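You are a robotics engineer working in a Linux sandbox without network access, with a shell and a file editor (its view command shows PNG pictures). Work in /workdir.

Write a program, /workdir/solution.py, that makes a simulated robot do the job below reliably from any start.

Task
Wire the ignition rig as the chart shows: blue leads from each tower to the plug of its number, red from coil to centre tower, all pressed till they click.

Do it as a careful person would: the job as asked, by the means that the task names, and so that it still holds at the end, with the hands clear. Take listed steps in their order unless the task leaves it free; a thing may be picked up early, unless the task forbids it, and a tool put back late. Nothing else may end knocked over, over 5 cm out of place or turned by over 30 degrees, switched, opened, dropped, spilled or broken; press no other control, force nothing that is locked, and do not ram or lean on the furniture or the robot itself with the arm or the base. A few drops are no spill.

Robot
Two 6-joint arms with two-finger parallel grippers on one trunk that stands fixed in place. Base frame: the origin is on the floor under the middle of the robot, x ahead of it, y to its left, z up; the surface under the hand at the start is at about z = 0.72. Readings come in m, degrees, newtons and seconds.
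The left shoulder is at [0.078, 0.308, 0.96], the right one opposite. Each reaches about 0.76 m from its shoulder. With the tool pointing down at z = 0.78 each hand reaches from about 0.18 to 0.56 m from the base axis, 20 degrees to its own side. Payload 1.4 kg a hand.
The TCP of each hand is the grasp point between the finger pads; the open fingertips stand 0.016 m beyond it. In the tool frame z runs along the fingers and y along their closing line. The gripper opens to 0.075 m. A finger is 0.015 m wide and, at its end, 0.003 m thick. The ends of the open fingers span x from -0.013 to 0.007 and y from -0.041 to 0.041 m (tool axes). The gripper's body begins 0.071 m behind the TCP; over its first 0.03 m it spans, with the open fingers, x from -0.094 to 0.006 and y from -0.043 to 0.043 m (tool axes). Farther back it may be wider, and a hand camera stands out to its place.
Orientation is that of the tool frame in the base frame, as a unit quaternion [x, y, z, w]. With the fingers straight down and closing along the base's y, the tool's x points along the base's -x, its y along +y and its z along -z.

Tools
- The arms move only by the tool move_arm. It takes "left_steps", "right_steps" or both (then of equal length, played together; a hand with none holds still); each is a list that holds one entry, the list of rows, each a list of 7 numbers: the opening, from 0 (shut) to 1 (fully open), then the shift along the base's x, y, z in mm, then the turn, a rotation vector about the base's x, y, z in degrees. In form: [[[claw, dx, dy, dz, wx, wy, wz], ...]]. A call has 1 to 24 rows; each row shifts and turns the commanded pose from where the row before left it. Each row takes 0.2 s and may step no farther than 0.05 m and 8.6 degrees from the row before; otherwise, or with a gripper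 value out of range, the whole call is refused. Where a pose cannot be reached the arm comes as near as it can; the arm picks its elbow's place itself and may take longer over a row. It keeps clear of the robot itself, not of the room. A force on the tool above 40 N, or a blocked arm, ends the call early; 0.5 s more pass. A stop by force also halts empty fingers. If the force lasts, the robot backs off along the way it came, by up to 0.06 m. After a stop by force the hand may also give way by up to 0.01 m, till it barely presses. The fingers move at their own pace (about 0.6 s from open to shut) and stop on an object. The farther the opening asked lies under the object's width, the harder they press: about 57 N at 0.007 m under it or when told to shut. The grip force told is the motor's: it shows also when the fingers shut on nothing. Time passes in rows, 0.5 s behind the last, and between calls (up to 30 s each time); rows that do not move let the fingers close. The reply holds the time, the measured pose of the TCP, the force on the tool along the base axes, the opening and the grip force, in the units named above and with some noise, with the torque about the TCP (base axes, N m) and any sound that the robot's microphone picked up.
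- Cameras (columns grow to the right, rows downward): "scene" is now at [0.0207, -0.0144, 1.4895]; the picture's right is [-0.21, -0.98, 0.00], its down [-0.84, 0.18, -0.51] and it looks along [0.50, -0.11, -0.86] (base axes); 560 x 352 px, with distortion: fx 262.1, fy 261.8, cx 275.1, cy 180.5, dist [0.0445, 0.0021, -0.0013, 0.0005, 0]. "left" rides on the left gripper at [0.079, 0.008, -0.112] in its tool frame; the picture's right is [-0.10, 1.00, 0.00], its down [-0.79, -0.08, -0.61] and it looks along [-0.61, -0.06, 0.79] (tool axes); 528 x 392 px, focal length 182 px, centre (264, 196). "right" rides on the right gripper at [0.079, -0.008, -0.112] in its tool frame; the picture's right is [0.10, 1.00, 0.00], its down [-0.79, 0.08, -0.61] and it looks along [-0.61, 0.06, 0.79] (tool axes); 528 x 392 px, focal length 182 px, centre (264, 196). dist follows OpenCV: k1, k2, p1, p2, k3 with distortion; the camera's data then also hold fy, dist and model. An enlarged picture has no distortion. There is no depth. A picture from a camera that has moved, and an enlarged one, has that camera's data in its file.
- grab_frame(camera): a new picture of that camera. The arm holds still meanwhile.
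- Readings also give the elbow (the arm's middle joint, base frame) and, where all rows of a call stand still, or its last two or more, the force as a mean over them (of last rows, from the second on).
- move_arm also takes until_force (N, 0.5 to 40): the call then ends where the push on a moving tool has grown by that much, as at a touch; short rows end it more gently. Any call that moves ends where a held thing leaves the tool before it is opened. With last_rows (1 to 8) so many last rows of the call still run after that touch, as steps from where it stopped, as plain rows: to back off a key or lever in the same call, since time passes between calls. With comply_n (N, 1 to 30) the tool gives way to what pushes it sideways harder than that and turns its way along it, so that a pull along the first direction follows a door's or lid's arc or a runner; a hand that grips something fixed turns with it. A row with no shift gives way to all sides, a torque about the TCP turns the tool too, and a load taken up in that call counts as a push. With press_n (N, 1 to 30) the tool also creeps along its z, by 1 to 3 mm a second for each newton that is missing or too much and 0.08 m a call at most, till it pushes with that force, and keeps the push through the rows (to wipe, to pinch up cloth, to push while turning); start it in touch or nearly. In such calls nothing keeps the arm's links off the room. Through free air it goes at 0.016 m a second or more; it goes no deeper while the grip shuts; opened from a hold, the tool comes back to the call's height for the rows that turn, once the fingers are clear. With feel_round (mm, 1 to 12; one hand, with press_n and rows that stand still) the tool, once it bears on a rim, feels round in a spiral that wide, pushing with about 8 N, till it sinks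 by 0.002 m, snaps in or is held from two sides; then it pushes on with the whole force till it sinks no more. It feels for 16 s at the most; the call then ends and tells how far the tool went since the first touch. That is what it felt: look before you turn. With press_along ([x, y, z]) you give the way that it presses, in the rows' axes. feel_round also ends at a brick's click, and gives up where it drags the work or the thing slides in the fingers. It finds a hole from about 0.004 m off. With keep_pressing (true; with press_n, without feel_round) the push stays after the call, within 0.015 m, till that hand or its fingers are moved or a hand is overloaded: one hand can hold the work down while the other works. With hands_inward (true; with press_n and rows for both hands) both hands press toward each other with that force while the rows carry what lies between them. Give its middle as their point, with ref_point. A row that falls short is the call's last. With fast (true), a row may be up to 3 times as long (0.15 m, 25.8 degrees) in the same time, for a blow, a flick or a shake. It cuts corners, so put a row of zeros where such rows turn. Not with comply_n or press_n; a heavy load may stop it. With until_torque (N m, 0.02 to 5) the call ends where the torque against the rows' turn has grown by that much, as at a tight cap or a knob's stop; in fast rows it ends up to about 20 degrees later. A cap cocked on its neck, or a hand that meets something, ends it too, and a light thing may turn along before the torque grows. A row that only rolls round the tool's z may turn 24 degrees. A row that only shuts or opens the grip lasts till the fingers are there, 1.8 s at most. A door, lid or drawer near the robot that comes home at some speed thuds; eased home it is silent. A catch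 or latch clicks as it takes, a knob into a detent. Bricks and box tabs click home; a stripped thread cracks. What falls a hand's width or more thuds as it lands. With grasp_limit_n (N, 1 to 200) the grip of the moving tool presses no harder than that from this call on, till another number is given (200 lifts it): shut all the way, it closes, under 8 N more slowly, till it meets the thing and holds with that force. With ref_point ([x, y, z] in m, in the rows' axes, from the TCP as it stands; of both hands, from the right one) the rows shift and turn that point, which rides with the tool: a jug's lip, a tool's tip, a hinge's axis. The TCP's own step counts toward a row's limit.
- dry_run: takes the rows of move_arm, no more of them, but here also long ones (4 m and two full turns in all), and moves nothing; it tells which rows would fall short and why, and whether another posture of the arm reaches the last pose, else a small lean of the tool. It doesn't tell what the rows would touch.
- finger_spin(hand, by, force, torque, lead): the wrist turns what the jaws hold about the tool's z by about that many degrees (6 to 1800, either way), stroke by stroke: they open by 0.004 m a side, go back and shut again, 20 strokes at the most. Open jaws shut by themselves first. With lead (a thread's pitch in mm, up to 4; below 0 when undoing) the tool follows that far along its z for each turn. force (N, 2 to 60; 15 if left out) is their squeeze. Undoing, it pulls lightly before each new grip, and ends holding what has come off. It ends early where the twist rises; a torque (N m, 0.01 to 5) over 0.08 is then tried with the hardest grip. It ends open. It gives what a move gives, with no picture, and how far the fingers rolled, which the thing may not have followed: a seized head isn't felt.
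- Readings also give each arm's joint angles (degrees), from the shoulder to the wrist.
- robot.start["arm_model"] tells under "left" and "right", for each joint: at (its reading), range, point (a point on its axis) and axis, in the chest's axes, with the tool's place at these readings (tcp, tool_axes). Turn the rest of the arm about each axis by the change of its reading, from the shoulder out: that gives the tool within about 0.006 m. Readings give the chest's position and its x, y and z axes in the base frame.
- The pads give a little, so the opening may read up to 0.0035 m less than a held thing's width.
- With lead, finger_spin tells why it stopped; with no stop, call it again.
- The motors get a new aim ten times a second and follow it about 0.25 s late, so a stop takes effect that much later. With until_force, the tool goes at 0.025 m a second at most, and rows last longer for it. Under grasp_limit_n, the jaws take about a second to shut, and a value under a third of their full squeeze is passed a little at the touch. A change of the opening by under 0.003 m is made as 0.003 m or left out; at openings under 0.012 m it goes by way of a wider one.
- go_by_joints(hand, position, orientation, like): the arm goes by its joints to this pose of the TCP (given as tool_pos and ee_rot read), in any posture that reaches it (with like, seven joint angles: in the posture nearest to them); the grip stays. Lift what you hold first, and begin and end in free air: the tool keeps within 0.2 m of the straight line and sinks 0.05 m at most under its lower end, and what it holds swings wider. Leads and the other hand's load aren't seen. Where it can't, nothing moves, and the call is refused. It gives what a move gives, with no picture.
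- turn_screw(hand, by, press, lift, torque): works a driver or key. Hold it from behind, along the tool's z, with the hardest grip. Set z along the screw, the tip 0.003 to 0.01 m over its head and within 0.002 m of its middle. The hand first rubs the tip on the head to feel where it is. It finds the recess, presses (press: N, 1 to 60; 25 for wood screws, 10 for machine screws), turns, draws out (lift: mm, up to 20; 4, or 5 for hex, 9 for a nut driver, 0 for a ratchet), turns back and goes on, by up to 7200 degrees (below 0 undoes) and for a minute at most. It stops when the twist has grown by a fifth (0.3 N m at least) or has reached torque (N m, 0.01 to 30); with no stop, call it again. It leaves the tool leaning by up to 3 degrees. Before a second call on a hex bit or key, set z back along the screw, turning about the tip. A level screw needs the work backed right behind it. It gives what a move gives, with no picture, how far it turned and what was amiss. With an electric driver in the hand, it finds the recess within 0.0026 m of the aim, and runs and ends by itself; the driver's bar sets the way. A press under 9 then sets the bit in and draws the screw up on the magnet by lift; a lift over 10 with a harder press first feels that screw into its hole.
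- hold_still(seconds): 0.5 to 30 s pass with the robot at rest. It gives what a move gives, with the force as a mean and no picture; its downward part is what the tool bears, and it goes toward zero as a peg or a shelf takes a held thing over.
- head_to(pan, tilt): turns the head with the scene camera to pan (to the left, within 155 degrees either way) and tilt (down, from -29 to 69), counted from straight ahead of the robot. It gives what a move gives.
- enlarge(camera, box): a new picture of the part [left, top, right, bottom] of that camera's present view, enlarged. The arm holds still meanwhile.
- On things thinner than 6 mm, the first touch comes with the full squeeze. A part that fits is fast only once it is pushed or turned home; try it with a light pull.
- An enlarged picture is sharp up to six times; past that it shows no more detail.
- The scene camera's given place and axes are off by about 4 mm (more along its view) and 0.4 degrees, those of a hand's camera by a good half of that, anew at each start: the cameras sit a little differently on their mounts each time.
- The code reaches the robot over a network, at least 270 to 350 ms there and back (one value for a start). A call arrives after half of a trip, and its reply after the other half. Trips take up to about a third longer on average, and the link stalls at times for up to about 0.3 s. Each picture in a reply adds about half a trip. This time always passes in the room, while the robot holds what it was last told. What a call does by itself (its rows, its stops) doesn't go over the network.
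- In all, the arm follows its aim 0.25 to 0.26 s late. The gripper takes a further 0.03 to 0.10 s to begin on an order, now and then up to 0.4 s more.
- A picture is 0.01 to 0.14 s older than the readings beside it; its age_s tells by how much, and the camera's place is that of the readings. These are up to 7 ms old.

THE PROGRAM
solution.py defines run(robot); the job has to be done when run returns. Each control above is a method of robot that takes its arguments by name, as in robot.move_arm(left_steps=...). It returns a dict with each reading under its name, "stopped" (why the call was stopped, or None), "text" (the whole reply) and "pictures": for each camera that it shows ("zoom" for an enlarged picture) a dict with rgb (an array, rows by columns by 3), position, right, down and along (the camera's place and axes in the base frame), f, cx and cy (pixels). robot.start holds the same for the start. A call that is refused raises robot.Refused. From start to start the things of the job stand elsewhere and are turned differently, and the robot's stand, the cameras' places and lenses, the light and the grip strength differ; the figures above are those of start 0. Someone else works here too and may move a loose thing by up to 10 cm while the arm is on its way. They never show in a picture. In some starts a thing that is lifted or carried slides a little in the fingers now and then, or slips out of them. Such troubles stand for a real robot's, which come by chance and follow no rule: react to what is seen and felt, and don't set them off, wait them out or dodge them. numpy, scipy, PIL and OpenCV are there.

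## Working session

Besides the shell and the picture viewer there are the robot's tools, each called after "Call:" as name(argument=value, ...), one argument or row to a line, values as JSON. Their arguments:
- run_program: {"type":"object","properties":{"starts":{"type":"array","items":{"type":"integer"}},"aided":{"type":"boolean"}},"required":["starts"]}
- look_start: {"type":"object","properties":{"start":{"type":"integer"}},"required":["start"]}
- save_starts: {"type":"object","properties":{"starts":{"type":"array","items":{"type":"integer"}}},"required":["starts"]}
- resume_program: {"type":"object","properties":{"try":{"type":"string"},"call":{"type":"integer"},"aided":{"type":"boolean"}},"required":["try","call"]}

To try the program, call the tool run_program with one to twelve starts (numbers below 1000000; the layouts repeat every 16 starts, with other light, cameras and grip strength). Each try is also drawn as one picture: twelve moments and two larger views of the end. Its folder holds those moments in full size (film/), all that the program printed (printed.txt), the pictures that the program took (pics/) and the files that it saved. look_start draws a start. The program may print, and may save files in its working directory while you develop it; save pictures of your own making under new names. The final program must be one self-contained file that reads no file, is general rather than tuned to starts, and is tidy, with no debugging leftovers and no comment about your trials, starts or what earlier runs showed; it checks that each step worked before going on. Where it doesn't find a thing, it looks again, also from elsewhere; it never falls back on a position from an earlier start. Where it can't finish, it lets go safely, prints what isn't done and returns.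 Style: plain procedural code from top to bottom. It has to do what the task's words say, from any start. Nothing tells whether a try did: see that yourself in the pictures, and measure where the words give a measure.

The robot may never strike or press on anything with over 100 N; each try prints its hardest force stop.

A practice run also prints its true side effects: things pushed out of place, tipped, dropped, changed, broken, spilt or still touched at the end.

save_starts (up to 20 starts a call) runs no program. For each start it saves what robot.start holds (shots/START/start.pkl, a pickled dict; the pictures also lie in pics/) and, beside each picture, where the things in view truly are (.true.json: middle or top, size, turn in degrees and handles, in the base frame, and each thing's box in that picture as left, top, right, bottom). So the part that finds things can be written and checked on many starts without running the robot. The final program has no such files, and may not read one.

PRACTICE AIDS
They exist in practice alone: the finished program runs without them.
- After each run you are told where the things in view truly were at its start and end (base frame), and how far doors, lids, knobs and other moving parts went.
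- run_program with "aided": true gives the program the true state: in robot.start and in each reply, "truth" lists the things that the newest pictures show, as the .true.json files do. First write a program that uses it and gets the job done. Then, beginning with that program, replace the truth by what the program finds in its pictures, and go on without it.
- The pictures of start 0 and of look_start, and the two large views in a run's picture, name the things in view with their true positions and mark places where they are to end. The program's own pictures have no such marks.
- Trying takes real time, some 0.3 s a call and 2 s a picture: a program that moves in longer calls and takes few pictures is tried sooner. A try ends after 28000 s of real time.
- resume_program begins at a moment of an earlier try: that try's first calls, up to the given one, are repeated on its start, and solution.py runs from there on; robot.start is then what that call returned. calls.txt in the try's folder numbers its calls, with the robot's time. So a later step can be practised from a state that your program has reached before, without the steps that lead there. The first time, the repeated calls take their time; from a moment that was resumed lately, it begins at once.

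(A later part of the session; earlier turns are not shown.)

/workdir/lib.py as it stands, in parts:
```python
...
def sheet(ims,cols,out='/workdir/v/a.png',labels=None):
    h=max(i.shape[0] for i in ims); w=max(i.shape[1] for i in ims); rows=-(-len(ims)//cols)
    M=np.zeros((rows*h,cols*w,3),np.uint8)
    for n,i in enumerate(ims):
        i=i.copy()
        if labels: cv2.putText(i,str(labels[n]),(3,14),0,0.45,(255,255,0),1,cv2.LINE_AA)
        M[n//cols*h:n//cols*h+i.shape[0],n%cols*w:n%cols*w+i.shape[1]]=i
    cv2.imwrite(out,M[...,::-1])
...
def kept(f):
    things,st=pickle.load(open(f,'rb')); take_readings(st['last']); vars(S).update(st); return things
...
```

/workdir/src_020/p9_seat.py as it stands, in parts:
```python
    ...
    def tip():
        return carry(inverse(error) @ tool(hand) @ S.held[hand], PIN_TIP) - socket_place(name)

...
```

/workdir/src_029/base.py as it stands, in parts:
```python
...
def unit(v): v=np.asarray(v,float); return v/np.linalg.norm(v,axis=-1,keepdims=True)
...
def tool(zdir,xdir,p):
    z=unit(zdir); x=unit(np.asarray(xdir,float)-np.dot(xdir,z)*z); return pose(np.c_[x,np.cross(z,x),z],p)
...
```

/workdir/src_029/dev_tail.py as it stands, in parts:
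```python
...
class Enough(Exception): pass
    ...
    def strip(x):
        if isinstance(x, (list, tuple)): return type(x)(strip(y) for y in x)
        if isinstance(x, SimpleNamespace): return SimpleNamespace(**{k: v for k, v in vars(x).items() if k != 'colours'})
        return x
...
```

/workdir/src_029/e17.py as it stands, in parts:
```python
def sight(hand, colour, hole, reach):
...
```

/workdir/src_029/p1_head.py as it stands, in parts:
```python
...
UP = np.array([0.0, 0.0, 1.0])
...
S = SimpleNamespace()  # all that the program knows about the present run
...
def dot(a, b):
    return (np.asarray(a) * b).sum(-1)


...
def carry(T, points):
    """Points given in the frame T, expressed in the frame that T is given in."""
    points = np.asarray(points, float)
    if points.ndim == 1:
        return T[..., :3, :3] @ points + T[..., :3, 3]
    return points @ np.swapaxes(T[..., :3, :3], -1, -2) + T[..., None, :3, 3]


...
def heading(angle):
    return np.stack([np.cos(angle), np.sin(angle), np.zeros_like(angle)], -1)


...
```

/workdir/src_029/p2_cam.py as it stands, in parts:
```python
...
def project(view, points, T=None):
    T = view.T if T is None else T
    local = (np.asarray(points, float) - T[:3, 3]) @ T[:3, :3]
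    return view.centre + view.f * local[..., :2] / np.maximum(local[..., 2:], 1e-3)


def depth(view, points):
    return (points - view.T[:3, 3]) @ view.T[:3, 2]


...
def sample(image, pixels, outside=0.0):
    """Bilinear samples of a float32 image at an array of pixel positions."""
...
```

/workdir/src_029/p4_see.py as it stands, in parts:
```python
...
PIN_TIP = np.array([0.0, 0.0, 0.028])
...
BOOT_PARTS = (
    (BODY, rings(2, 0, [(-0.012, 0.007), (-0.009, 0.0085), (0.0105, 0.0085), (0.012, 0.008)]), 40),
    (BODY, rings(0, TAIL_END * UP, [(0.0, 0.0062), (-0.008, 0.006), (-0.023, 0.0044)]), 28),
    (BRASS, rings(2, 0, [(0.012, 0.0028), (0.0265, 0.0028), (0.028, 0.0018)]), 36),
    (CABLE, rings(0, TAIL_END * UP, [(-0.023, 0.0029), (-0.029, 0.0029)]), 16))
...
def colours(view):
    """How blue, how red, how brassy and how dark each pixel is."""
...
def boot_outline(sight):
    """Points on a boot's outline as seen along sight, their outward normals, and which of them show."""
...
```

```bash
cd /workdir && cat lib.py | head -40; cat > t44.py <<'EOF'
from lib import *
import re
def pin_showing(view, B):
    """The share of the pin's picture that is brassy, and the share that a cable covers."""
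    mask = np.zeros(view.rgb.shape[:2], np.uint8)
    for part, value in ((2, 1), (0, 0)):
        cv2.fillConvexPoly(mask, cv2.convexHull(project(view, carry(B, BOOT_PARTS[part][1])).astype(np.int32)), value)
    reach = int(0.002 * view.f / depth(view, B[:3, 3]))
    near, maps = cv2.dilate(mask, np.ones((2 * reach + 1,) * 2, np.uint8)) > 0, colours(view)
    return (maps["brass"][near] > 0.4).sum() / mask.sum(), (np.maximum(maps["blue"], maps["red"])[mask > 0] > 0.5).mean()
for s in sys.argv[2:]:
    L=[re.sub(r' +',' ',l.strip()) for l in open(f'runs/{sys.argv[1]}_start{s}/log.txt')]
    out='';last=-9
    for l in L:
        if 'hover' in l: out=''
        if '] pin' in l:
            n=int(l[1:].split()[0])
            v,B,hole=kept(f'runs/{sys.argv[1]}_start{s}/keep_{n:04d}_pin.pkl')
            a,b=pin_showing(v,tool(v.camera)@S.held[v.camera])
            out+=(' |' if n-last==3 else '')+' %.2f'%a+('(%.1f)'%b if b>.05 else ''); last=n
        if 'SINK' in l: print(s,last,l.split()[-1][0],out)
EOF
python3 t44.py 030 0 1 2 3 5 6 7
```

```text
import pickle,glob,json,sys,time,os
for _f in sorted(glob.glob('/workdir/src/p[1-9]_*.py')): exec(compile(open(_f).read(),_f,'exec'))
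np.set_printoptions(precision=4,suppress=True,linewidth=200)
def state(path):
    d,more=pickle.load(open(glob.glob('/workdir/runs/'+path+'*.pkl')[0],'rb')); take_readings(d['last']); vars(S).update(d); return more
def pic(f,cam):
    f=glob.glob('/workdir/runs/'+f+'*.png')[0]
    c=json.load(open(f[:-4]+'.json')); c['rgb']=cv2.imread(f)[...,::-1].copy(); return make_view(cam,c)
def draw_boot(view,T,k=2,half=0.04,size=400,im=None):
    pts,nr,sh=boot_outline(unit(T[:3,3]-view.T[:3,3])@T[:3,:3])
    c=project(view,T[:3,3]); k=size/(2*half*view.f/depth(view,T[:3,3]))
    M=np.array([[k,0,size/2-k*c[0]],[0,k,size/2-k*c[1]]])
    im=cv2.warpAffine(view.rgb,M,(size,size),flags=cv2.INTER_CUBIC)
    im=(255*(im/255.)**0.7).astype(np.uint8)
    for p,cl in zip(project(view,carry(T,pts[sh])),OUTLINE_COLOUR[sh]):
        u=M@np.r_[p,1]; cv2.circle(im,(int(u[0]*8),int(u[1]*8)),9,[(0,255,0),(255,0,255),(255,255,0)][cl],-1,cv2.LINE_AA,3)
    return im
def sheet(ims,cols,out='/workdir/v/a.png',labels=None):
    h=max(i.shape[0] for i in ims); w=max(i.shape[1] for i in ims); rows=-(-len(ims)//cols)
    M=np.zeros((rows*h,cols*w,3),np.uint8)
    for n,i in enumerate(ims):
        i=i.copy()
        if labels: cv2.putText(i,str(labels[n]),(3,14),0,0.45,(255,255,0),1,cv2.LINE_AA)
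        M[n//cols*h:n//cols*h+i.shape[0],n%cols*w:n%cols*w+i.shape[1]]=i
    cv2.imwrite(out,M[...,::-1])
PAL=[(255,255,0),(0,255,0),(255,0,255),(0,255,255),(255,128,0),(255,255,255),(128,255,128),(255,128,128),(0,0,0)]
def draw_lines(view,lines):
    im=view.rgb.copy()
    for n,l in enumerate(lines):
        u=project(view,l); cv2.polylines(im,[(u*8).astype(np.int32)],False,PAL[n%9],1,cv2.LINE_AA,3)
        for e in (0,-1): cv2.circle(im,tuple(u[e].astype(int)),3,PAL[n%9],1)
        cv2.putText(im,'%d'%(len(l)*6-6),tuple(u[len(u)//2].astype(int)+3),0,0.4,PAL[n%9],1,cv2.LINE_AA)
    return im
def F(h): return np.array(S.last[h+"_force"])
def kept(f):
    things,st=pickle.load(open(f,'rb')); take_readings(st['last']); vars(S).update(st); return things
def keep(*a): pass
def say(*a): print(*a)
0 161 T  1.17 1.23 | 0.59 0.21
0 183 T  1.19 1.25 | 1.04 0.92 0.90
0 413 F  1.19 1.23 | 0.70 0.60 0.55 0.57 0.55 0.56
0 428 T  1.20 1.18 | 0.77 0.66
0 487 F  1.19 0.81(0.3) | 0.25(0.7) 0.30(0.6) 0.36(0.5) 0.36(0.5) 0.38(0.4) 0.39(0.3)
0 516 F  1.13 1.16 | 0.20(0.8) 0.22(0.8) 0.26(0.8) 0.19(0.8) 0.30(0.7) 0.34(0.7)
0 540 F  1.14 0.72(0.4) | 0.14(0.5) 0.32(0.2) 0.41 0.35 0.28 0.25
0 571 F  1.16 1.16 | 0.18(0.9) 0.16(0.9) 0.16(0.9) 0.15(0.9) 0.18(0.9) 0.26(0.8)
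0 597 F  1.19 1.25 | 1.69 1.70 1.69 1.74 1.70 1.15
0 626 F  1.12 1.15 | 1.57 1.52 1.56 1.60 1.57 1.02
0 655 F  1.12 1.15 | 1.56 1.56 1.58 1.57 1.60 1.07
0 679 F  1.10 1.14 | 1.34 0.88 0.81 0.79 0.79 0.80
0 710 F  1.09 1.22 | 0.91 0.82 0.66 0.46 0.34 0.34
0 740 F  1.08 1.10 | 1.58 0.95 0.71 0.55 0.35 0.35
0 771 F  1.11 1.15 | 1.66 1.61 0.98 0.88 0.85 0.86
0 800 F  1.07 1.09 | 1.55 0.95 0.82 0.79 0.79 0.80
1 247 T  1.21 1.21 1.23 | 0.09 0.21
1 274 F  1.14 1.17 | 0.97 0.88 0.86 0.85 0.85 0.84
1 302 F  1.15 1.15 | 0.88 0.79 0.72 0.68 0.68 0.65
1 332 F  1.17 1.17 | 1.34 1.31 1.35 1.36 1.40 1.38
1 359 F  1.16 1.17 | 0.87 0.83 0.82 0.81 0.81 0.80
1 390 T  1.15 1.17 | 1.22 0.92 0.81 0.77 0.68 0.56
1 545 F  1.10 1.12 | 0.83 0.76 0.74 0.73 0.73 0.72
1 573 F  1.16 1.15 | 0.91 0.88 0.87 0.87 0.86 0.86
1 600 F  1.20 1.15 | 1.34 1.34 1.36 1.35 1.05 1.04
1 625 F  1.26 1.17 | 0.90 0.88 0.87 0.86 0.86 0.86
2 163 T  1.04 1.10 | 0.91 0.15
2 207 F  0.00(1.0) 0.88(0.6) | 1.62 1.64 1.66 1.65 1.67 1.66
2 235 F  0.04(1.0) 0.00(1.0) 0.91(0.3) | 1.17(0.2) 1.34(0.1) 1.41(0.1) 1.47(0.1) 1.38(0.1) 1.33(0.1)
2 260 F  0.00(1.0) 0.00(1.0) | 0.05(1.0) 0.17(0.9) 0.28(0.8) 0.38(0.7) 0.61(0.5) 0.73(0.4)
2 284 F  0.00(1.0) 0.08(0.8) | 0.17(0.9) 0.21(0.9) 0.18(1.0) 0.02(1.0) 0.00(1.0) 0.00(1.0)
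2 312 T  1.26 1.27 | 1.02 0.89 0.87 0.87 0.85 0.82
2 445 F  1.26 | 0.95 0.28 0.31 0.25 0.21 0.22
2 460 T  1.19 1.22 | 0.27 0.07
2 501 F  0.99 1.01 | 0.76 0.72 0.71 0.67 0.68 0.58
2 531 F  1.05 1.05 | 0.91 0.76 0.74 0.73 0.72 0.69
2 560 F  1.11 1.11 | 0.99 0.86 0.83 0.80 0.80 0.81
2 589 F  1.11 1.10 | 1.42 1.43 0.95 0.91 0.93 0.93
2 622 F  1.04 1.05 | 1.46 1.49 1.50 1.05 0.95 0.96
2 649 F  1.14 1.14 | 1.07 1.02 0.98 0.98 0.98 0.99
2 675 F  1.08 1.06 | 1.33 1.34 1.33 1.34 1.35 1.34
2 698 F  1.05 1.06 | 1.32 1.33 1.34 1.34 1.35 1.37
2 720 F  1.09 1.13 | 1.40 1.42 1.42 1.42 1.28
2 744 F  1.12 1.14 | 1.37 1.37 1.39 1.40 1.42 1.41
2 768 F  1.22 1.20 1.22 | 1.03 0.98 0.98 0.98 0.98 0.98
3 151 T  1.15 1.19 | 1.46 1.49 0.14 0.17 0.19
3 174 T  1.18 1.21 | 1.12 0.90 0.62
3 358 T  1.03 1.03 | 0.71 0.52 0.17
3 396 T  1.11 1.12 | 0.38 0.07
3 563 F  0.81 0.02 | 0.17 0.10 0.00 0.00 0.00 0.00
3 586 T  1.13 1.02 | 0.21 0.00 0.00
3 629 F  1.18 1.20 | 1.09 1.01 0.96 0.95 0.93 0.89
3 657 F  1.20 0.97 0.96 1.07 1.00 0.89 0.87 0.88
3 679 F  1.18 1.08 1.03 1.01 1.04 1.04 0.91 0.91
3 701 F  1.19 0.95 1.00 0.88 0.82 0.80 0.79 0.79
3 730 F  1.09 0.95 0.96 | 0.07(0.9) 0.07(0.9) 0.16(0.8) 0.15(0.8) 0.15(0.8) 0.14(0.8)
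3 754 F  1.13 0.90 0.98 0.87 0.72(0.1) 0.97 1.02 1.06
3 777 F  1.12 1.22 | 1.03 0.92 0.91 0.87 0.82 0.80
3 803 F  1.15 1.17 | 1.05 0.95 0.91 0.87 0.86 0.84
3 834 F  1.20 1.17 | 1.24 1.21 1.15 0.87 0.79 0.79
5 273 T  1.30 1.18 1.21 | 0.04 0.02
5 406 T  1.15 1.16 | 1.15 1.13 0.73 0.51
5 449 F  0.98 1.01 | 1.35 1.33 1.36 1.35 1.39 0.89
5 476 F  1.08 1.10 | 1.39 1.31 0.98 0.84 0.83 0.72
5 506 F  1.04 1.07 | 1.29 1.28 0.84 0.75 0.72 0.72
5 536 F  1.06 1.10 | 1.40 1.41 1.41 1.42 1.43 1.53
5 565 F  1.12 1.13 | 1.43 1.43 0.96 0.92 0.86 0.86
5 593 F  1.07 1.10 | 1.32 0.81 0.73 0.56 0.45 0.45
5 623 F  1.12 1.11 1.12 | 1.26 1.25 1.11 0.88 0.88 0.89
5 651 F  1.11 1.13 | 0.96 0.85 0.85 0.81 0.81 0.73
5 682 T  1.04 1.14 | 1.20 1.17 1.16 0.80 0.71 0.54
6 278 T  1.19 1.22 | 0.47 0.04
6 300 T  1.10 1.11 | 0.79 0.60 0.48
6 446 T  1.15 1.16 | 0.19
6 482 T  1.14 1.16 | 0.54 0.17
6 601 T  1.14 1.17 | 0.36 0.24
6 626 T  1.00 1.07 | 0.72 0.50 0.49 0.42 0.11
6 774 T  1.20 1.25 | 1.10 0.60 0.43
7 241 F  1.09 1.10 | 1.16 1.17 1.18 1.16 1.19
7 268 F  1.09 1.10 1.12 | 1.08 1.07 1.06 1.07 1.08 1.07
7 285 F  1.06 1.05 1.05 | 0.40
7 313 F  1.06 1.06 1.05 | 1.11 1.17 1.14 1.16 1.17 1.13
7 333 T  1.12 1.17 | 0.52 0.22
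7 355 F  0.82 0.96 1.34 | 2.40 1.30
7 373 T  1.00 1.04 1.29 | 0.31 0.00
7 547 F  1.14 1.14 | 1.25
7 572 F  1.12 1.16 | 1.26 1.29 1.32 1.36 1.39 1.41
7 596 T  1.27 1.21 | 1.21 1.22 1.23 1.26 0.60
7 629 F  1.25 1.24 1.22 | 1.24 1.24 1.27 1.30 1.32 1.35
7 655 F  1.20 1.20 | 1.22 1.23 1.24 1.25 1.27 1.27
7 673 T  1.14 1.12 | 0.19
7 702 F  1.06 1.09 | 1.16 1.20 1.24 1.23 1.25 1.27
7 729 F  1.11 1.15 1.15 1.17 | 0.85 0.81 0.81 0.82 0.81 0.82
7 749 T  1.10 1.15 | 0.64 0.45
```

```bash
cd /workdir && cat > t45.py <<'EOF'
exec(open('t44.py').read().split('for s in')[0])
for s in sys.argv[2:]:
    L=[re.sub(r' +',' ',l.strip()) for l in open(f'runs/{sys.argv[1]}_start{s}/log.txt')]
    last=-9;ref=1;done=False
    for l in L:
        if 'hover' in l: done=False; ref=0; q3=l.split()[-1]
        if '] pin' in l and not done:
            n=int(l[1:].split()[0])
            v,B,hole=kept(f'runs/{sys.argv[1]}_start{s}/keep_{n:04d}_pin.pkl')
            a,b=pin_showing(v,tool(v.camera)@S.held[v.camera])
            off=carry(B,PIN_TIP)-hole; sight=carry(B,PIN_TIP)-v.T[:3,3]; flat=off-sight*off[2]/sight[2]
            u=unit(sight*[1,1,0]); w=np.cross(UP,u)
            if n-last==3 and ref:
                done=True
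                if b<0.05: print(s,n,'q3',q3,'ratio %.2f'%(a/ref),'slant %.0f'%np.degrees(np.arccos(-unit(sight)[2])),'pre',(np.array([pre@u,pre@w,pre[2]])*1000).round(1),'flat u %.1f v %.1f z %.1f'%(flat@u*1000,flat@w*1000,off[2]*1000),l.split()[-2:], 'RIM' if a/ref>.97 else '')
            ref=max(ref,a) if not done else ref; last=n; pre=off
EOF
python3 t45.py 030 0 1 2 3 5 6 7 | grep RIM
```

```text
0 587 q3 105 ratio 1.35 slant 37 pre [-1.5 -2.2  6.4] flat u -1.5 v 0.6 z -1.1 ['0.55', '0.74'] RIM
0 616 q3 106 ratio 1.37 slant 39 pre [1.  1.5 9. ] flat u -1.1 v 0.7 z -0.5 ['0.57', '0.73'] RIM
0 645 q3 106 ratio 1.36 slant 40 pre [0.1 1.3 8.5] flat u 2.2 v 0.9 z 1.4 ['0.62', '0.61'] RIM
0 669 q3 107 ratio 1.17 slant 41 pre [1.6 2.8 8.8] flat u -1.8 v -0.8 z -1.2 ['0.5', '0.73'] RIM
0 730 q3 112 ratio 1.43 slant 39 pre [1.6 0.7 9.1] flat u -1.6 v -0.1 z 0.1 ['0.58', '0.66'] RIM
0 761 q3 111 ratio 1.43 slant 39 pre [0.5 0.4 8.4] flat u 2.3 v 0.2 z 2.4 ['0.62', '0.55'] RIM
0 790 q3 113 ratio 1.42 slant 41 pre [ 0.7  0.3 10. ] flat u 1.9 v 0.2 z 2.0 ['0.61', '0.58'] RIM
1 322 q3 130 ratio 1.14 slant 50 pre [0.4 0.5 9.3] flat u -1.8 v -0.1 z -2.2 ['0.5', '0.72'] RIM
1 380 q3 128 ratio 1.04 slant 57 pre [-0.8 -0.5  5.3] flat u -0.9 v 0.5 z -0.5 ['0.63', '0.73'] RIM
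1 590 q3 156 ratio 1.12 slant 54 pre [ 1.1 -1.3  6.8] flat u 2.7 v -1.6 z 0.2 ['0.58', '0.72'] RIM
2 197 q3 126 ratio 1.84 slant 38 pre [-1.3 -1.3  7.6] flat u -3.1 v -2.5 z 1.0 ['0.23', '0.67'] RIM
2 579 q3 104 ratio 1.28 slant 45 pre [1.  2.4 8.6] flat u -1.3 v 0.5 z -0.6 ['0.56', '0.76'] RIM
2 612 q3 115 ratio 1.39 slant 48 pre [ 1.5 -0.5  4.4] flat u 3.4 v 0.4 z 0.9 ['0.62', '0.62'] RIM
2 665 q3 120 ratio 1.23 slant 53 pre [ 1.3  0.7 10.9] flat u 4.2 v 1.2 z 1.2 ['0.64', '0.71'] RIM
2 688 q3 122 ratio 1.24 slant 55 pre [1.2 1.2 9.6] flat u 2.4 v 0.4 z 1.2 ['0.62', '0.73'] RIM
2 712 q3 133 ratio 1.23 slant 55 pre [ 1.1 -0.1  7. ] flat u -1.3 v -0.4 z -1.2 ['0.61', '0.82'] RIM
2 734 q3 136 ratio 1.20 slant 58 pre [ 1.1 -1.3  9.3] flat u -0.9 v -1.1 z -1.1 ['0.58', '0.76'] RIM
3 143 q3 83 ratio 1.23 slant 36 pre [-0.9  3.1  4.7] flat u 3.6 v 1.3 z 3.0 ['0.63', '0.69'] RIM
3 824 q3 100 ratio 1.03 slant 39 pre [1.  1.3 7.8] flat u -3.8 v 0.0 z -2.4 ['0.37', '0.87'] RIM
5 400 q3 72 ratio 0.99 slant 71 pre [-0.   3.5 10.8] flat u -4.1 v -0.0 z -1.2 ['0.36', '0.74'] RIM
5 439 q3 78 ratio 1.34 slant 42 pre [-1.8 -0.7  9.4] flat u 2.9 v 0.6 z 2.9 ['0.65', '0.75'] RIM
5 466 q3 75 ratio 1.27 slant 42 pre [-0.   0.5 11.9] flat u -0.8 v 0.7 z -0.2 ['0.61', '0.78'] RIM
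5 496 q3 80 ratio 1.21 slant 44 pre [0.8 2.9 8.4] flat u -1.5 v -0.3 z -0.5 ['0.59', '0.83'] RIM
5 526 q3 81 ratio 1.27 slant 46 pre [-0.3  2.8 10.4] flat u -0.6 v -0.7 z -0.4 ['0.63', '0.75'] RIM
5 555 q3 99 ratio 1.27 slant 49 pre [-0.1 -0.1  6.9] flat u -1.2 v 0.4 z -1.0 ['0.6', '0.74'] RIM
5 583 q3 101 ratio 1.20 slant 51 pre [2.6 2.1 8.3] flat u -1.6 v 0.4 z -1.0 ['0.58', '0.78'] RIM
5 613 q3 100 ratio 1.12 slant 50 pre [1.5 1.3 8.8] flat u -1.7 v 0.6 z -1.4 ['0.55', '0.76'] RIM
5 672 q3 106 ratio 1.05 slant 53 pre [ 2.2 -0.6  9.7] flat u -1.5 v -0.6 z -1.6 ['0.57', '0.82'] RIM
7 233 q3 46 ratio 1.06 slant 57 pre [-0.8  0.6  6.3] flat u 7.3 v 0.2 z 1.7 ['0.67', '0.84'] RIM
7 303 q3 50 ratio 1.05 slant 57 pre [ 2.7  1.6 10.2] flat u 4.5 v 0.3 z 3.0 ['0.62', '0.78'] RIM
7 353 q3 42 ratio 1.79 slant 31 pre [-3.3 -1.1  2.5] flat u 2.9 v 0.3 z -4.1 ['0.58', '0.43'] RIM
7 547 q3 39 ratio 1.10 slant 48 pre [-1.2  1.4  7.6] flat u -31.4 v -1.7 z -15.2 ['0.12', '0.66'] RIM
7 562 q3 31 ratio 1.09 slant 49 pre [-1.9 -1.2  9.6] flat u -11.1 v -0.8 z -6.9 ['0.38', '0.75'] RIM
7 619 q3 36 ratio 0.99 slant 54 pre [0.3 0.6 8. ] flat u -6.2 v 1.5 z -5.4 ['0.45', '0.8'] RIM
7 645 q3 34 ratio 1.02 slant 56 pre [ 0.6 -0.2  7.9] flat u -6.2 v 2.3 z -3.8 ['0.46', '0.78'] RIM
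7 692 q3 79 ratio 1.07 slant 58 pre [2.2 0.8 7. ] flat u 3.6 v 0.0 z 2.1 ['0.48', '0.83'] RIM
```

```bash
cd /workdir && cat > t46.py <<'EOF'
from lib import *
ims=[];lab=[]
for a in sys.argv[1:]:
    r,s,n=a.split(':')
    f=glob.glob(f'runs/{r}_start{s}/keep_{int(n):04d}_pin.pkl')[0]
    v,B,hole=kept(f); B=tool(v.camera)@S.held[v.camera]
    c=project(v,carry(B,PIN_TIP*0.45)); size=320; k=size/(2*0.028*v.f/depth(v,hole))
    M=np.array([[k,0,size/2-k*c[0]],[0,k,size/2-k*c[1]]])
    im=cv2.warpAffine(v.rgb,M,(size,size),flags=cv2.INTER_CUBIC); im=(255*(im/255.)**0.7).astype(np.uint8)
    a_=np.linspace(0,2*np.pi,24,endpoint=False)
    pts,nr,sh=boot_outline(unit(B[:3,3]-v.T[:3,3])@B[:3,:3])
    for P,cl in ((hole+0.00905*heading(a_),(255,0,0)),(carry(B,pts[sh]),(0,255,0))):
        for p in project(v,P):
            u=M@np.r_[p,1]; cv2.circle(im,(int(u[0]*8),int(u[1]*8)),7,cl,-1,cv2.LINE_AA,3)
    ims.append(im); lab.append(s+':'+n+' '+str(((carry(B,PIN_TIP)-hole)*1000).round(1))+' %.0f'%np.degrees(np.arccos(-B[2,2])))
sheet(ims,4,labels=lab)
EOF
python3 t46.py 030:0:584 030:0:587 030:0:595 030:0:597 030:5:463 030:5:466 030:5:468 030:5:470 030:7:559 030:7:562 030:7:619 030:2:712
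```

```text
(no output)
```

View /workdir/v/a.png

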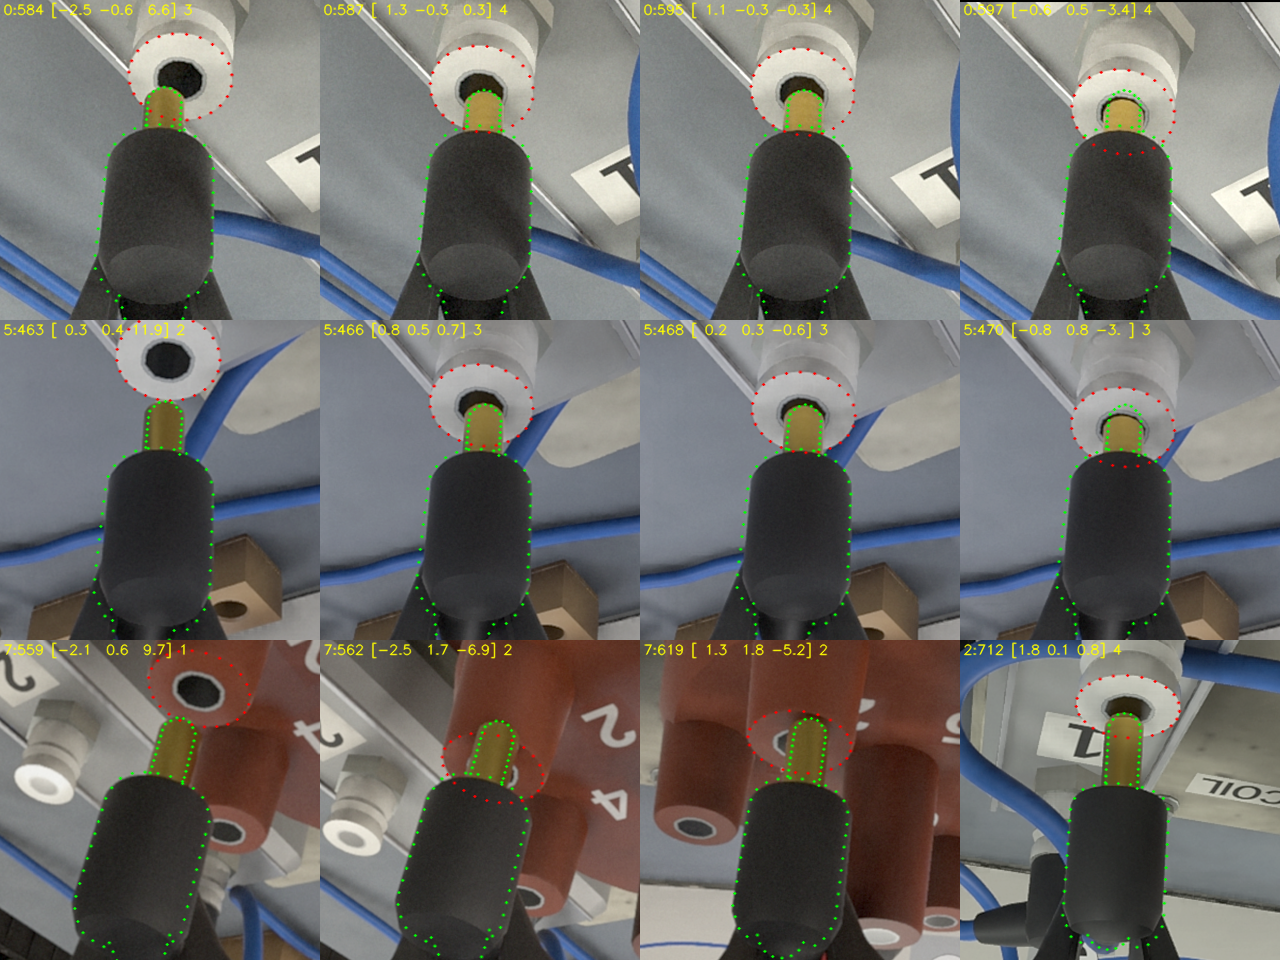

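```bash
cd /workdir && cat > t45.py <<'EOF'
from lib import *
import re
def tip_shown(view, B):
    """How brassy, and how much like a cable, the picture is at the pin's tip."""
    sight = unit(carry(B, PIN_TIP) - view.T[:3, 3])
    along = unit(B[:3, 2] - sight * dot(sight, B[:3, 2]))
    pixels = project(view, carry(B, PIN_TIP) + np.outer([0.0007, 0, -0.0007, -0.0015], along))
    maps = colours(view)
    return sample(maps["brass"], pixels[None])[0], sample(np.maximum(maps["blue"], maps["red"]), pixels[None]).mean()
for s in sys.argv[2:]:
    L=[re.sub(r' +',' ',l.strip()) for l in open(f'runs/{sys.argv[1]}_start{s}/log.txt')]
    last=-9;done=False;pre=None
    for l in L:
        if 'hover' in l: done=False; q3=l.split()[-1]; pre=None
        if '] pin' in l and not done:
            n=int(l[1:].split()[0])
            v,B,hole=kept(f'runs/{sys.argv[1]}_start{s}/keep_{n:04d}_pin.pkl')
            contact = n-last==3 and pre is not None
            if contact: B=tool(v.camera)@S.held[v.camera]
            off=carry(B,PIN_TIP)-hole; sight=carry(B,PIN_TIP)-v.T[:3,3]; flat=off-sight*off[2]/sight[2]
            u=unit(sight*[1,1,0]); w=np.cross(UP,u); a,b=tip_shown(v,B)
            if contact:
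                done=True
                print(s,n,'q3',q3,'sl %.0f'%np.degrees(np.arccos(-unit(sight)[2])),'pre',(np.array([pre@u,pre@w,pre[2]])*1000).round(1),a0.round(1),'u %.1f v %.1f z %.1f'%(flat@u*1000,flat@w*1000,off[2]*1000),l.split()[-2],a.round(1),'CABLE' if b>.2 else '')
            last=n; pre=off; a0=a[1]
EOF
python3 t45.py 030 0 1 2 3 5 6 7 | tr -s ' '
```

```text
0 159 q3 63 sl 56 pre [ 0.9 -0.3 6.9] 1.0 u -8.6 v 0.1 z -4.2 0.48 [0. 0. 0. 0.] 
0 179 q3 115 sl 49 pre [-2.1 1.2 6.5] 1.0 u -5.5 v -0.1 z -5.9 0.45 [0. 0. 0. 0.8] 
0 403 q3 93 sl 49 pre [-2.2 0.8 3.7] 1.0 u -5.6 v -0.5 z -4.3 0.51 [0. 0. 0. 0.] 
0 426 q3 92 sl 47 pre [-0.6 1.6 10.9] 1.0 u -5.2 v -0.7 z -4.3 0.51 [0. 0. 0. 0.5] 
0 477 q3 101 sl 39 pre [-2. 0.4 11.6] 1.0 u 0.6 v -0.3 z 1.1 0.19 [1. 0.4 0. 0. ] CABLE
0 506 q3 102 sl 39 pre [ 0.1 1.1 10.5] 1.0 u 1.1 v 2.3 z 5.8 0.15 [0. 0. 0. 0.] CABLE
0 530 q3 101 sl 39 pre [-6.3 2. 13.8] 0.0 u 3.7 v 0.6 z -2.1 0.19 [0. 0. 0.8 0. ] 
0 561 q3 100 sl 40 pre [1.3 0.4 8.3] 1.0 u 1.6 v 5.5 z 3.6 0.16 [0. 0. 0. 0.] CABLE
0 587 q3 105 sl 38 pre [-1.5 -2.2 6.4] 1.0 u 1.3 v 0.8 z 0.3 0.55 [1. 1. 1. 1.] 
0 616 q3 106 sl 40 pre [1. 1.5 9. ] 1.0 u 1.9 v 0.9 z 1.0 0.57 [1. 1. 1. 1.] 
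0 645 q3 106 sl 40 pre [0.1 1.3 8.5] 1.0 u 3.0 v 1.1 z 1.8 0.62 [1. 1. 1. 1.] 
0 669 q3 107 sl 41 pre [1.6 2.8 8.8] 1.0 u -1.1 v -0.7 z -0.8 0.5 [1. 1. 1. 1.] 
0 700 q3 112 sl 40 pre [-1. 0.1 5.5] 1.0 u -4.7 v 0.2 z -3.3 0.48 [0. 0. 0. 1.] 
0 730 q3 112 sl 40 pre [1.6 0.7 9.1] 1.0 u 1.3 v 0.1 z 1.6 0.58 [1. 1. 1. 1.] 
0 761 q3 111 sl 39 pre [0.5 0.4 8.4] 1.0 u 2.3 v 0.2 z 2.4 0.62 [1. 1. 1. 1.] 
0 790 q3 113 sl 41 pre [ 0.7 0.3 10. ] 1.0 u 2.3 v 0.2 z 2.2 0.61 [1. 1. 1. 1.] 
1 245 q3 85 sl 37 pre [0.7 0.6 7.4] 1.0 u -4.9 v 0.1 z -6.7 0.44 [0. 0. 0. 0.6] 
1 264 q3 126 sl 47 pre [-1.1 0.5 4.2] 1.0 u -4.5 v 0.4 z -3.5 0.44 [0. 0. 0. 1.] 
1 292 q3 129 sl 50 pre [ 2. -0.2 8.2] 1.0 u -5.7 v 0.2 z -4.4 0.45 [0. 0. 0. 0.] 
1 322 q3 130 sl 51 pre [0.4 0.5 9.3] 1.0 u 0.3 v -0.0 z -1.1 0.5 [1. 1. 1. 1.] 
1 349 q3 136 sl 56 pre [ 1. -0.9 7.2] 1.0 u -7.2 v 0.3 z -4.4 0.5 [0. 0. 0. 0.] 
1 380 q3 128 sl 57 pre [-0.8 -0.5 5.3] 1.0 u 0.0 v 0.4 z -0.0 0.63 [0.5 1. 1. 1. ] 
1 535 q3 158 sl 56 pre [-0.9 0.9 6.1] 1.0 u -7.8 v -0.5 z -3.7 0.46 [0. 0. 0. 0.] 
1 563 q3 155 sl 55 pre [ 2.1 -0.8 8.1] 1.0 u -7.0 v -0.2 z -3.6 0.44 [0. 0. 0. 0.] 
1 590 q3 156 sl 54 pre [ 1.1 -1.3 6.8] 1.0 u 3.6 v -1.5 z 0.6 0.58 [1. 1. 1. 1.] 
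1 615 q3 156 sl 55 pre [ 2.3 -0.7 10.2] 1.0 u -7.4 v -0.1 z -4.0 0.39 [0. 0. 0. 0.] 
2 161 q3 69 sl 39 pre [1.6 1.4 9.3] 1.0 u -3.7 v 1.2 z -3.3 0.45 [0.3 1. 1. 1. ] 
2 197 q3 126 sl 39 pre [-1.3 -1.3 7.6] 0.0 u 0.0 v -1.5 z 2.5 0.23 [1. 1. 1. 1.] 
2 225 q3 130 sl 45 pre [ 2.3 -0.5 2.8] 1.0 u 3.8 v -0.6 z 1.2 0.5 [1. 1. 1. 1.] 
2 250 q3 131 sl 46 pre [-0.3 2.5 9.6] 0.0 u 4.6 v 1.5 z 2.5 0.37 [0. 0. 0. 0.] CABLE
2 274 q3 130 sl 46 pre [-0.3 0.8 10. ] 0.0 u 3.4 v 2.5 z 2.4 0.45 [0. 0. 0. 0.] CABLE
2 302 q3 126 sl 46 pre [ 0.2 -0. 7.1] 1.0 u -5.3 v -0.3 z -5.0 0.43 [0. 0. 0. 0.9] 
2 435 q3 88 sl 37 pre [-3.4 1.6 11.8] 1.0 u -3.4 v -0.4 z -3.4 0.41 [0. 0.9 1. 1. ] 
2 458 q3 88 sl 38 pre [0.3 0.3 8.8] 1.0 u -4.3 v -0.2 z -6.9 0.45 [0. 0. 0.2 0.1] 
2 491 q3 105 sl 45 pre [2.5 2.2 7.5] 1.0 u -5.2 v 0.1 z -2.9 0.45 [0. 0. 0. 1.] 
2 521 q3 104 sl 44 pre [-0.3 2. 8.7] 1.0 u -4.4 v 0.1 z -2.5 0.47 [0. 0. 0.4 1. ] 
2 550 q3 103 sl 44 pre [0.5 2.4 7.1] 1.0 u -4.1 v 0.2 z -2.3 0.49 [0. 0. 1. 1.] 
2 579 q3 104 sl 46 pre [1. 2.4 8.6] 1.0 u 1.3 v 0.5 z 0.8 0.56 [1. 1. 1. 1.] 
2 612 q3 115 sl 48 pre [ 1.5 -0.5 4.4] 1.0 u 3.2 v 0.3 z 0.8 0.62 [1. 1. 1. 1.] 
2 639 q3 117 sl 48 pre [ 1.5 0.6 10.1] 1.0 u -4.2 v 0.3 z -3.8 0.51 [0. 0. 1. 1.] 
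2 665 q3 120 sl 53 pre [ 1.3 0.7 10.9] 1.0 u 4.6 v 1.2 z 1.4 0.64 [1. 1. 1. 1.] 
2 688 q3 122 sl 55 pre [1.2 1.2 9.6] 1.0 u 3.6 v 0.4 z 1.7 0.62 [1. 1. 1. 1.] 
2 712 q3 133 sl 56 pre [ 1.1 -0.1 7. ] 1.0 u 3.0 v -0.3 z 0.8 0.61 [1. 1. 1. 1.] 
2 734 q3 136 sl 59 pre [ 1.1 -1.3 9.3] 1.0 u 3.6 v -1.1 z 0.9 0.58 [1. 1. 1. 1.] 
2 758 q3 136 sl 59 pre [1. 0.2 7.3] 1.0 u -6.7 v 0.1 z -3.2 0.49 [0. 0. 0. 0.] 
2 786 q3 140 sl 61 pre [ 2.9 -1. 8.9] 1.0 u -5.3 v 0.9 z -0.7 0.47 [0. 0. 1. 1.] 
3 143 q3 83 sl 36 pre [-0.9 3.1 4.7] 1.0 u 3.2 v 1.4 z 2.9 0.63 [1. 1. 1. 1.] 
3 170 q3 99 sl 38 pre [-0.2 0.2 7.4] 1.0 u -3.2 v 0.2 z -6.6 0.47 [0. 1. 1. 1.] 
3 354 q3 86 sl 42 pre [0.2 0.3 7.9] 1.0 u -4.5 v -0.0 z -5.1 0.37 [0. 0. 0.2 1. ] 
3 394 q3 116 sl 45 pre [-0.6 2.1 8.8] 1.0 u -5.6 v -1.0 z -6.4 0.47 [0. 0. 0. 0.] 
3 553 q3 104 sl 31 pre [-0.9 -2. 6.5] 0.0 u -3.7 v 0.3 z -3.3 0.34 [0. 0. 0.2 0. ] 
3 582 q3 103 sl 29 pre [-1. 1.4 7.7] 1.0 u -4.7 v 0.7 z -7.1 0.28 [0. 0. 0. 1.] 
3 619 q3 140 sl 38 pre [ 3.7 -0.9 11.3] 1.0 u -3.1 v -0.2 z -3.3 0.44 [0. 1. 1. 1.] 
3 720 q3 129 sl 39 pre [ 1.7 0.2 11.3] 1.0 u 5.0 v -3.0 z 1.3 0.36 [0. 0. 0. 0.] CABLE
3 767 q3 127 sl 38 pre [-0.6 2. 7.4] 1.0 u -3.8 v 0.1 z -3.9 0.44 [0. 0. 1. 1.] 
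3 793 q3 128 sl 38 pre [ 0.2 0.6 10.6] 1.0 u -3.6 v 0.0 z -4.2 0.43 [0. 0. 1. 1.] 
3 824 q3 100 sl 39 pre [1. 1.3 7.8] 1.0 u -3.6 v -0.1 z -2.3 0.37 [1. 1. 1. 1.] 
5 271 q3 57 sl 41 pre [-1.5 -0.1 7.2] 1.0 u -5.6 v -0.4 z -6.0 0.44 [0. 0. 0. 0.] 
5 400 q3 72 sl 71 pre [-0. 3.5 10.8] 1.0 u -5.6 v 0.1 z -1.7 0.36 [0. 0. 1. 1.] 
5 439 q3 78 sl 42 pre [-1.8 -0.7 9.4] 1.0 u 3.5 v 0.6 z 3.2 0.65 [1. 1. 1. 1.] 
5 466 q3 75 sl 42 pre [-0. 0.5 11.9] 1.0 u 0.9 v 0.9 z 0.7 0.61 [1. 1. 1. 1.] 
5 496 q3 80 sl 45 pre [0.8 2.9 8.4] 1.0 u -0.1 v -0.2 z 0.2 0.59 [1. 1. 1. 1.] 
5 526 q3 81 sl 47 pre [-0.3 2.8 10.4] 1.0 u 1.4 v -0.6 z 0.6 0.63 [1. 1. 1. 1.] 
5 555 q3 99 sl 50 pre [-0.1 -0.1 6.9] 1.0 u 2.1 v 0.4 z 0.6 0.6 [1. 1. 1. 1.] 
5 583 q3 101 sl 52 pre [2.6 2.1 8.3] 1.0 u 0.6 v 0.4 z 0.1 0.58 [1. 1. 1. 1.] 
5 613 q3 100 sl 50 pre [1.5 1.3 8.8] 1.0 u -0.9 v 0.7 z -1.0 0.55 [1. 1. 1. 1.] 
5 641 q3 102 sl 52 pre [1.7 2.5 7.2] 1.0 u -5.5 v -0.0 z -3.9 0.53 [0. 0. 0. 0.8] 
5 672 q3 106 sl 54 pre [ 2.2 -0.6 9.7] 1.0 u -0.8 v -0.5 z -1.2 0.57 [1. 1. 1. 1.] 
6 276 q3 37 sl 46 pre [-0.9 2.6 5.5] 1.0 u -6.8 v -0.2 z -5.9 0.45 [0. 0. 0. 0.] 
6 296 q3 98 sl 78 pre [2.2 0.2 7.3] 1.0 u -23.3 v -0.3 z -4.9 0.32 [0. 0. 0. 0.] 
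6 446 q3 80 sl 42 pre [-1.1 0.1 6.3] 1.0 u -5.8 v -0.4 z -7.5 0.44 [0. 0. 0. 0.] 
6 480 q3 100 sl 37 pre [-1.3 -1.1 8.4] 1.0 u -4.9 v -0.5 z -3.4 0.27 [0. 0. 0. 0.3] 
6 599 q3 45 sl 48 pre [1.1 0.2 7. ] 1.0 u -10.7 v 0.2 z -7.7 0.42 [0. 0. 0. 0.] 
6 618 q3 81 sl 46 pre [ 2.1 -2.7 9.4] 1.0 u -3.0 v 1.3 z -1.2 0.34 [0. 0. 0.2 0.8] 
6 770 q3 71 sl 44 pre [ 2.2 -1.8 6.1] 1.0 u 0.1 v -2.5 z -2.2 0.52 [0.2 1. 0.3 1. ] 
7 233 q3 46 sl 57 pre [-0.8 0.6 6.3] 1.0 u 7.0 v 0.2 z 1.6 0.67 [1. 1. 1. 1.] 
7 258 q3 46 sl 58 pre [-3.8 1.2 4.3] 1.0 u 8.8 v 2.9 z 1.7 0.69 [0. 1. 1. 1.] 
7 285 q3 49 sl 57 pre [-2.6 0.5 9.2] 1.0 u -16.2 v 9.7 z -12.5 0.58 [0. 0. 0. 0.] 
7 303 q3 50 sl 57 pre [ 2.7 1.6 10.2] 1.0 u 5.2 v 0.3 z 3.4 0.62 [1. 1. 1. 1.] 
7 331 q3 75 sl 55 pre [-0.8 -0.2 6.1] 1.0 u -8.9 v 0.2 z -4.0 0.47 [0. 0. 0. 0.] 
7 353 q3 42 sl 31 pre [-3.3 -1.1 2.5] 1.0 u 2.9 v 0.3 z -4.1 0.58 [1. 1. 1. 1.] 
7 371 q3 45 sl 31 pre [-1.2 0.5 5.7] 1.0 u -5.3 v 0.0 z -8.3 0.34 [0. 0. 0. 0.] 
7 547 q3 39 sl 48 pre [-1.2 1.4 7.6] 1.0 u -31.4 v -1.8 z -15.2 0.12 [1. 1. 1. 1.] 
7 562 q3 31 sl 49 pre [-1.9 -1.2 9.6] 1.0 u -11.0 v -0.8 z -6.9 0.38 [1. 1. 1. 1.] 
7 588 q3 44 sl 53 pre [ 0.8 -1. 8.9] 1.0 u -4.9 v 1.7 z -5.0 0.42 [1. 1. 1. 1.] 
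7 619 q3 36 sl 54 pre [0.3 0.6 8. ] 1.0 u -5.8 v 1.7 z -5.2 0.45 [1. 1. 1. 1.] 
7 645 q3 34 sl 56 pre [ 0.6 -0.2 7.9] 1.0 u -6.0 v 2.5 z -3.7 0.46 [1. 1. 1. 1.] 
7 673 q3 46 sl 57 pre [-2.1 1.5 9.6] 1.0 u -14.7 v 0.1 z -11.7 0.51 [0. 0. 0. 0.] 
7 692 q3 79 sl 59 pre [2.2 0.8 7. ] 1.0 u 4.4 v -0.0 z 2.5 0.48 [1. 1. 1. 1.] 
7 719 q3 72 sl 60 pre [ 0.2 -1.6 6.6] 1.0 u -9.0 v -0.0 z -4.2 0.5 [0. 0. 0. 0.] 
7 747 q3 59 sl 65 pre [-0.8 0.5 9. ] 1.0 u -15.5 v -0.2 z -8.5 0.4 [0. 0. 0. 0.] 
```

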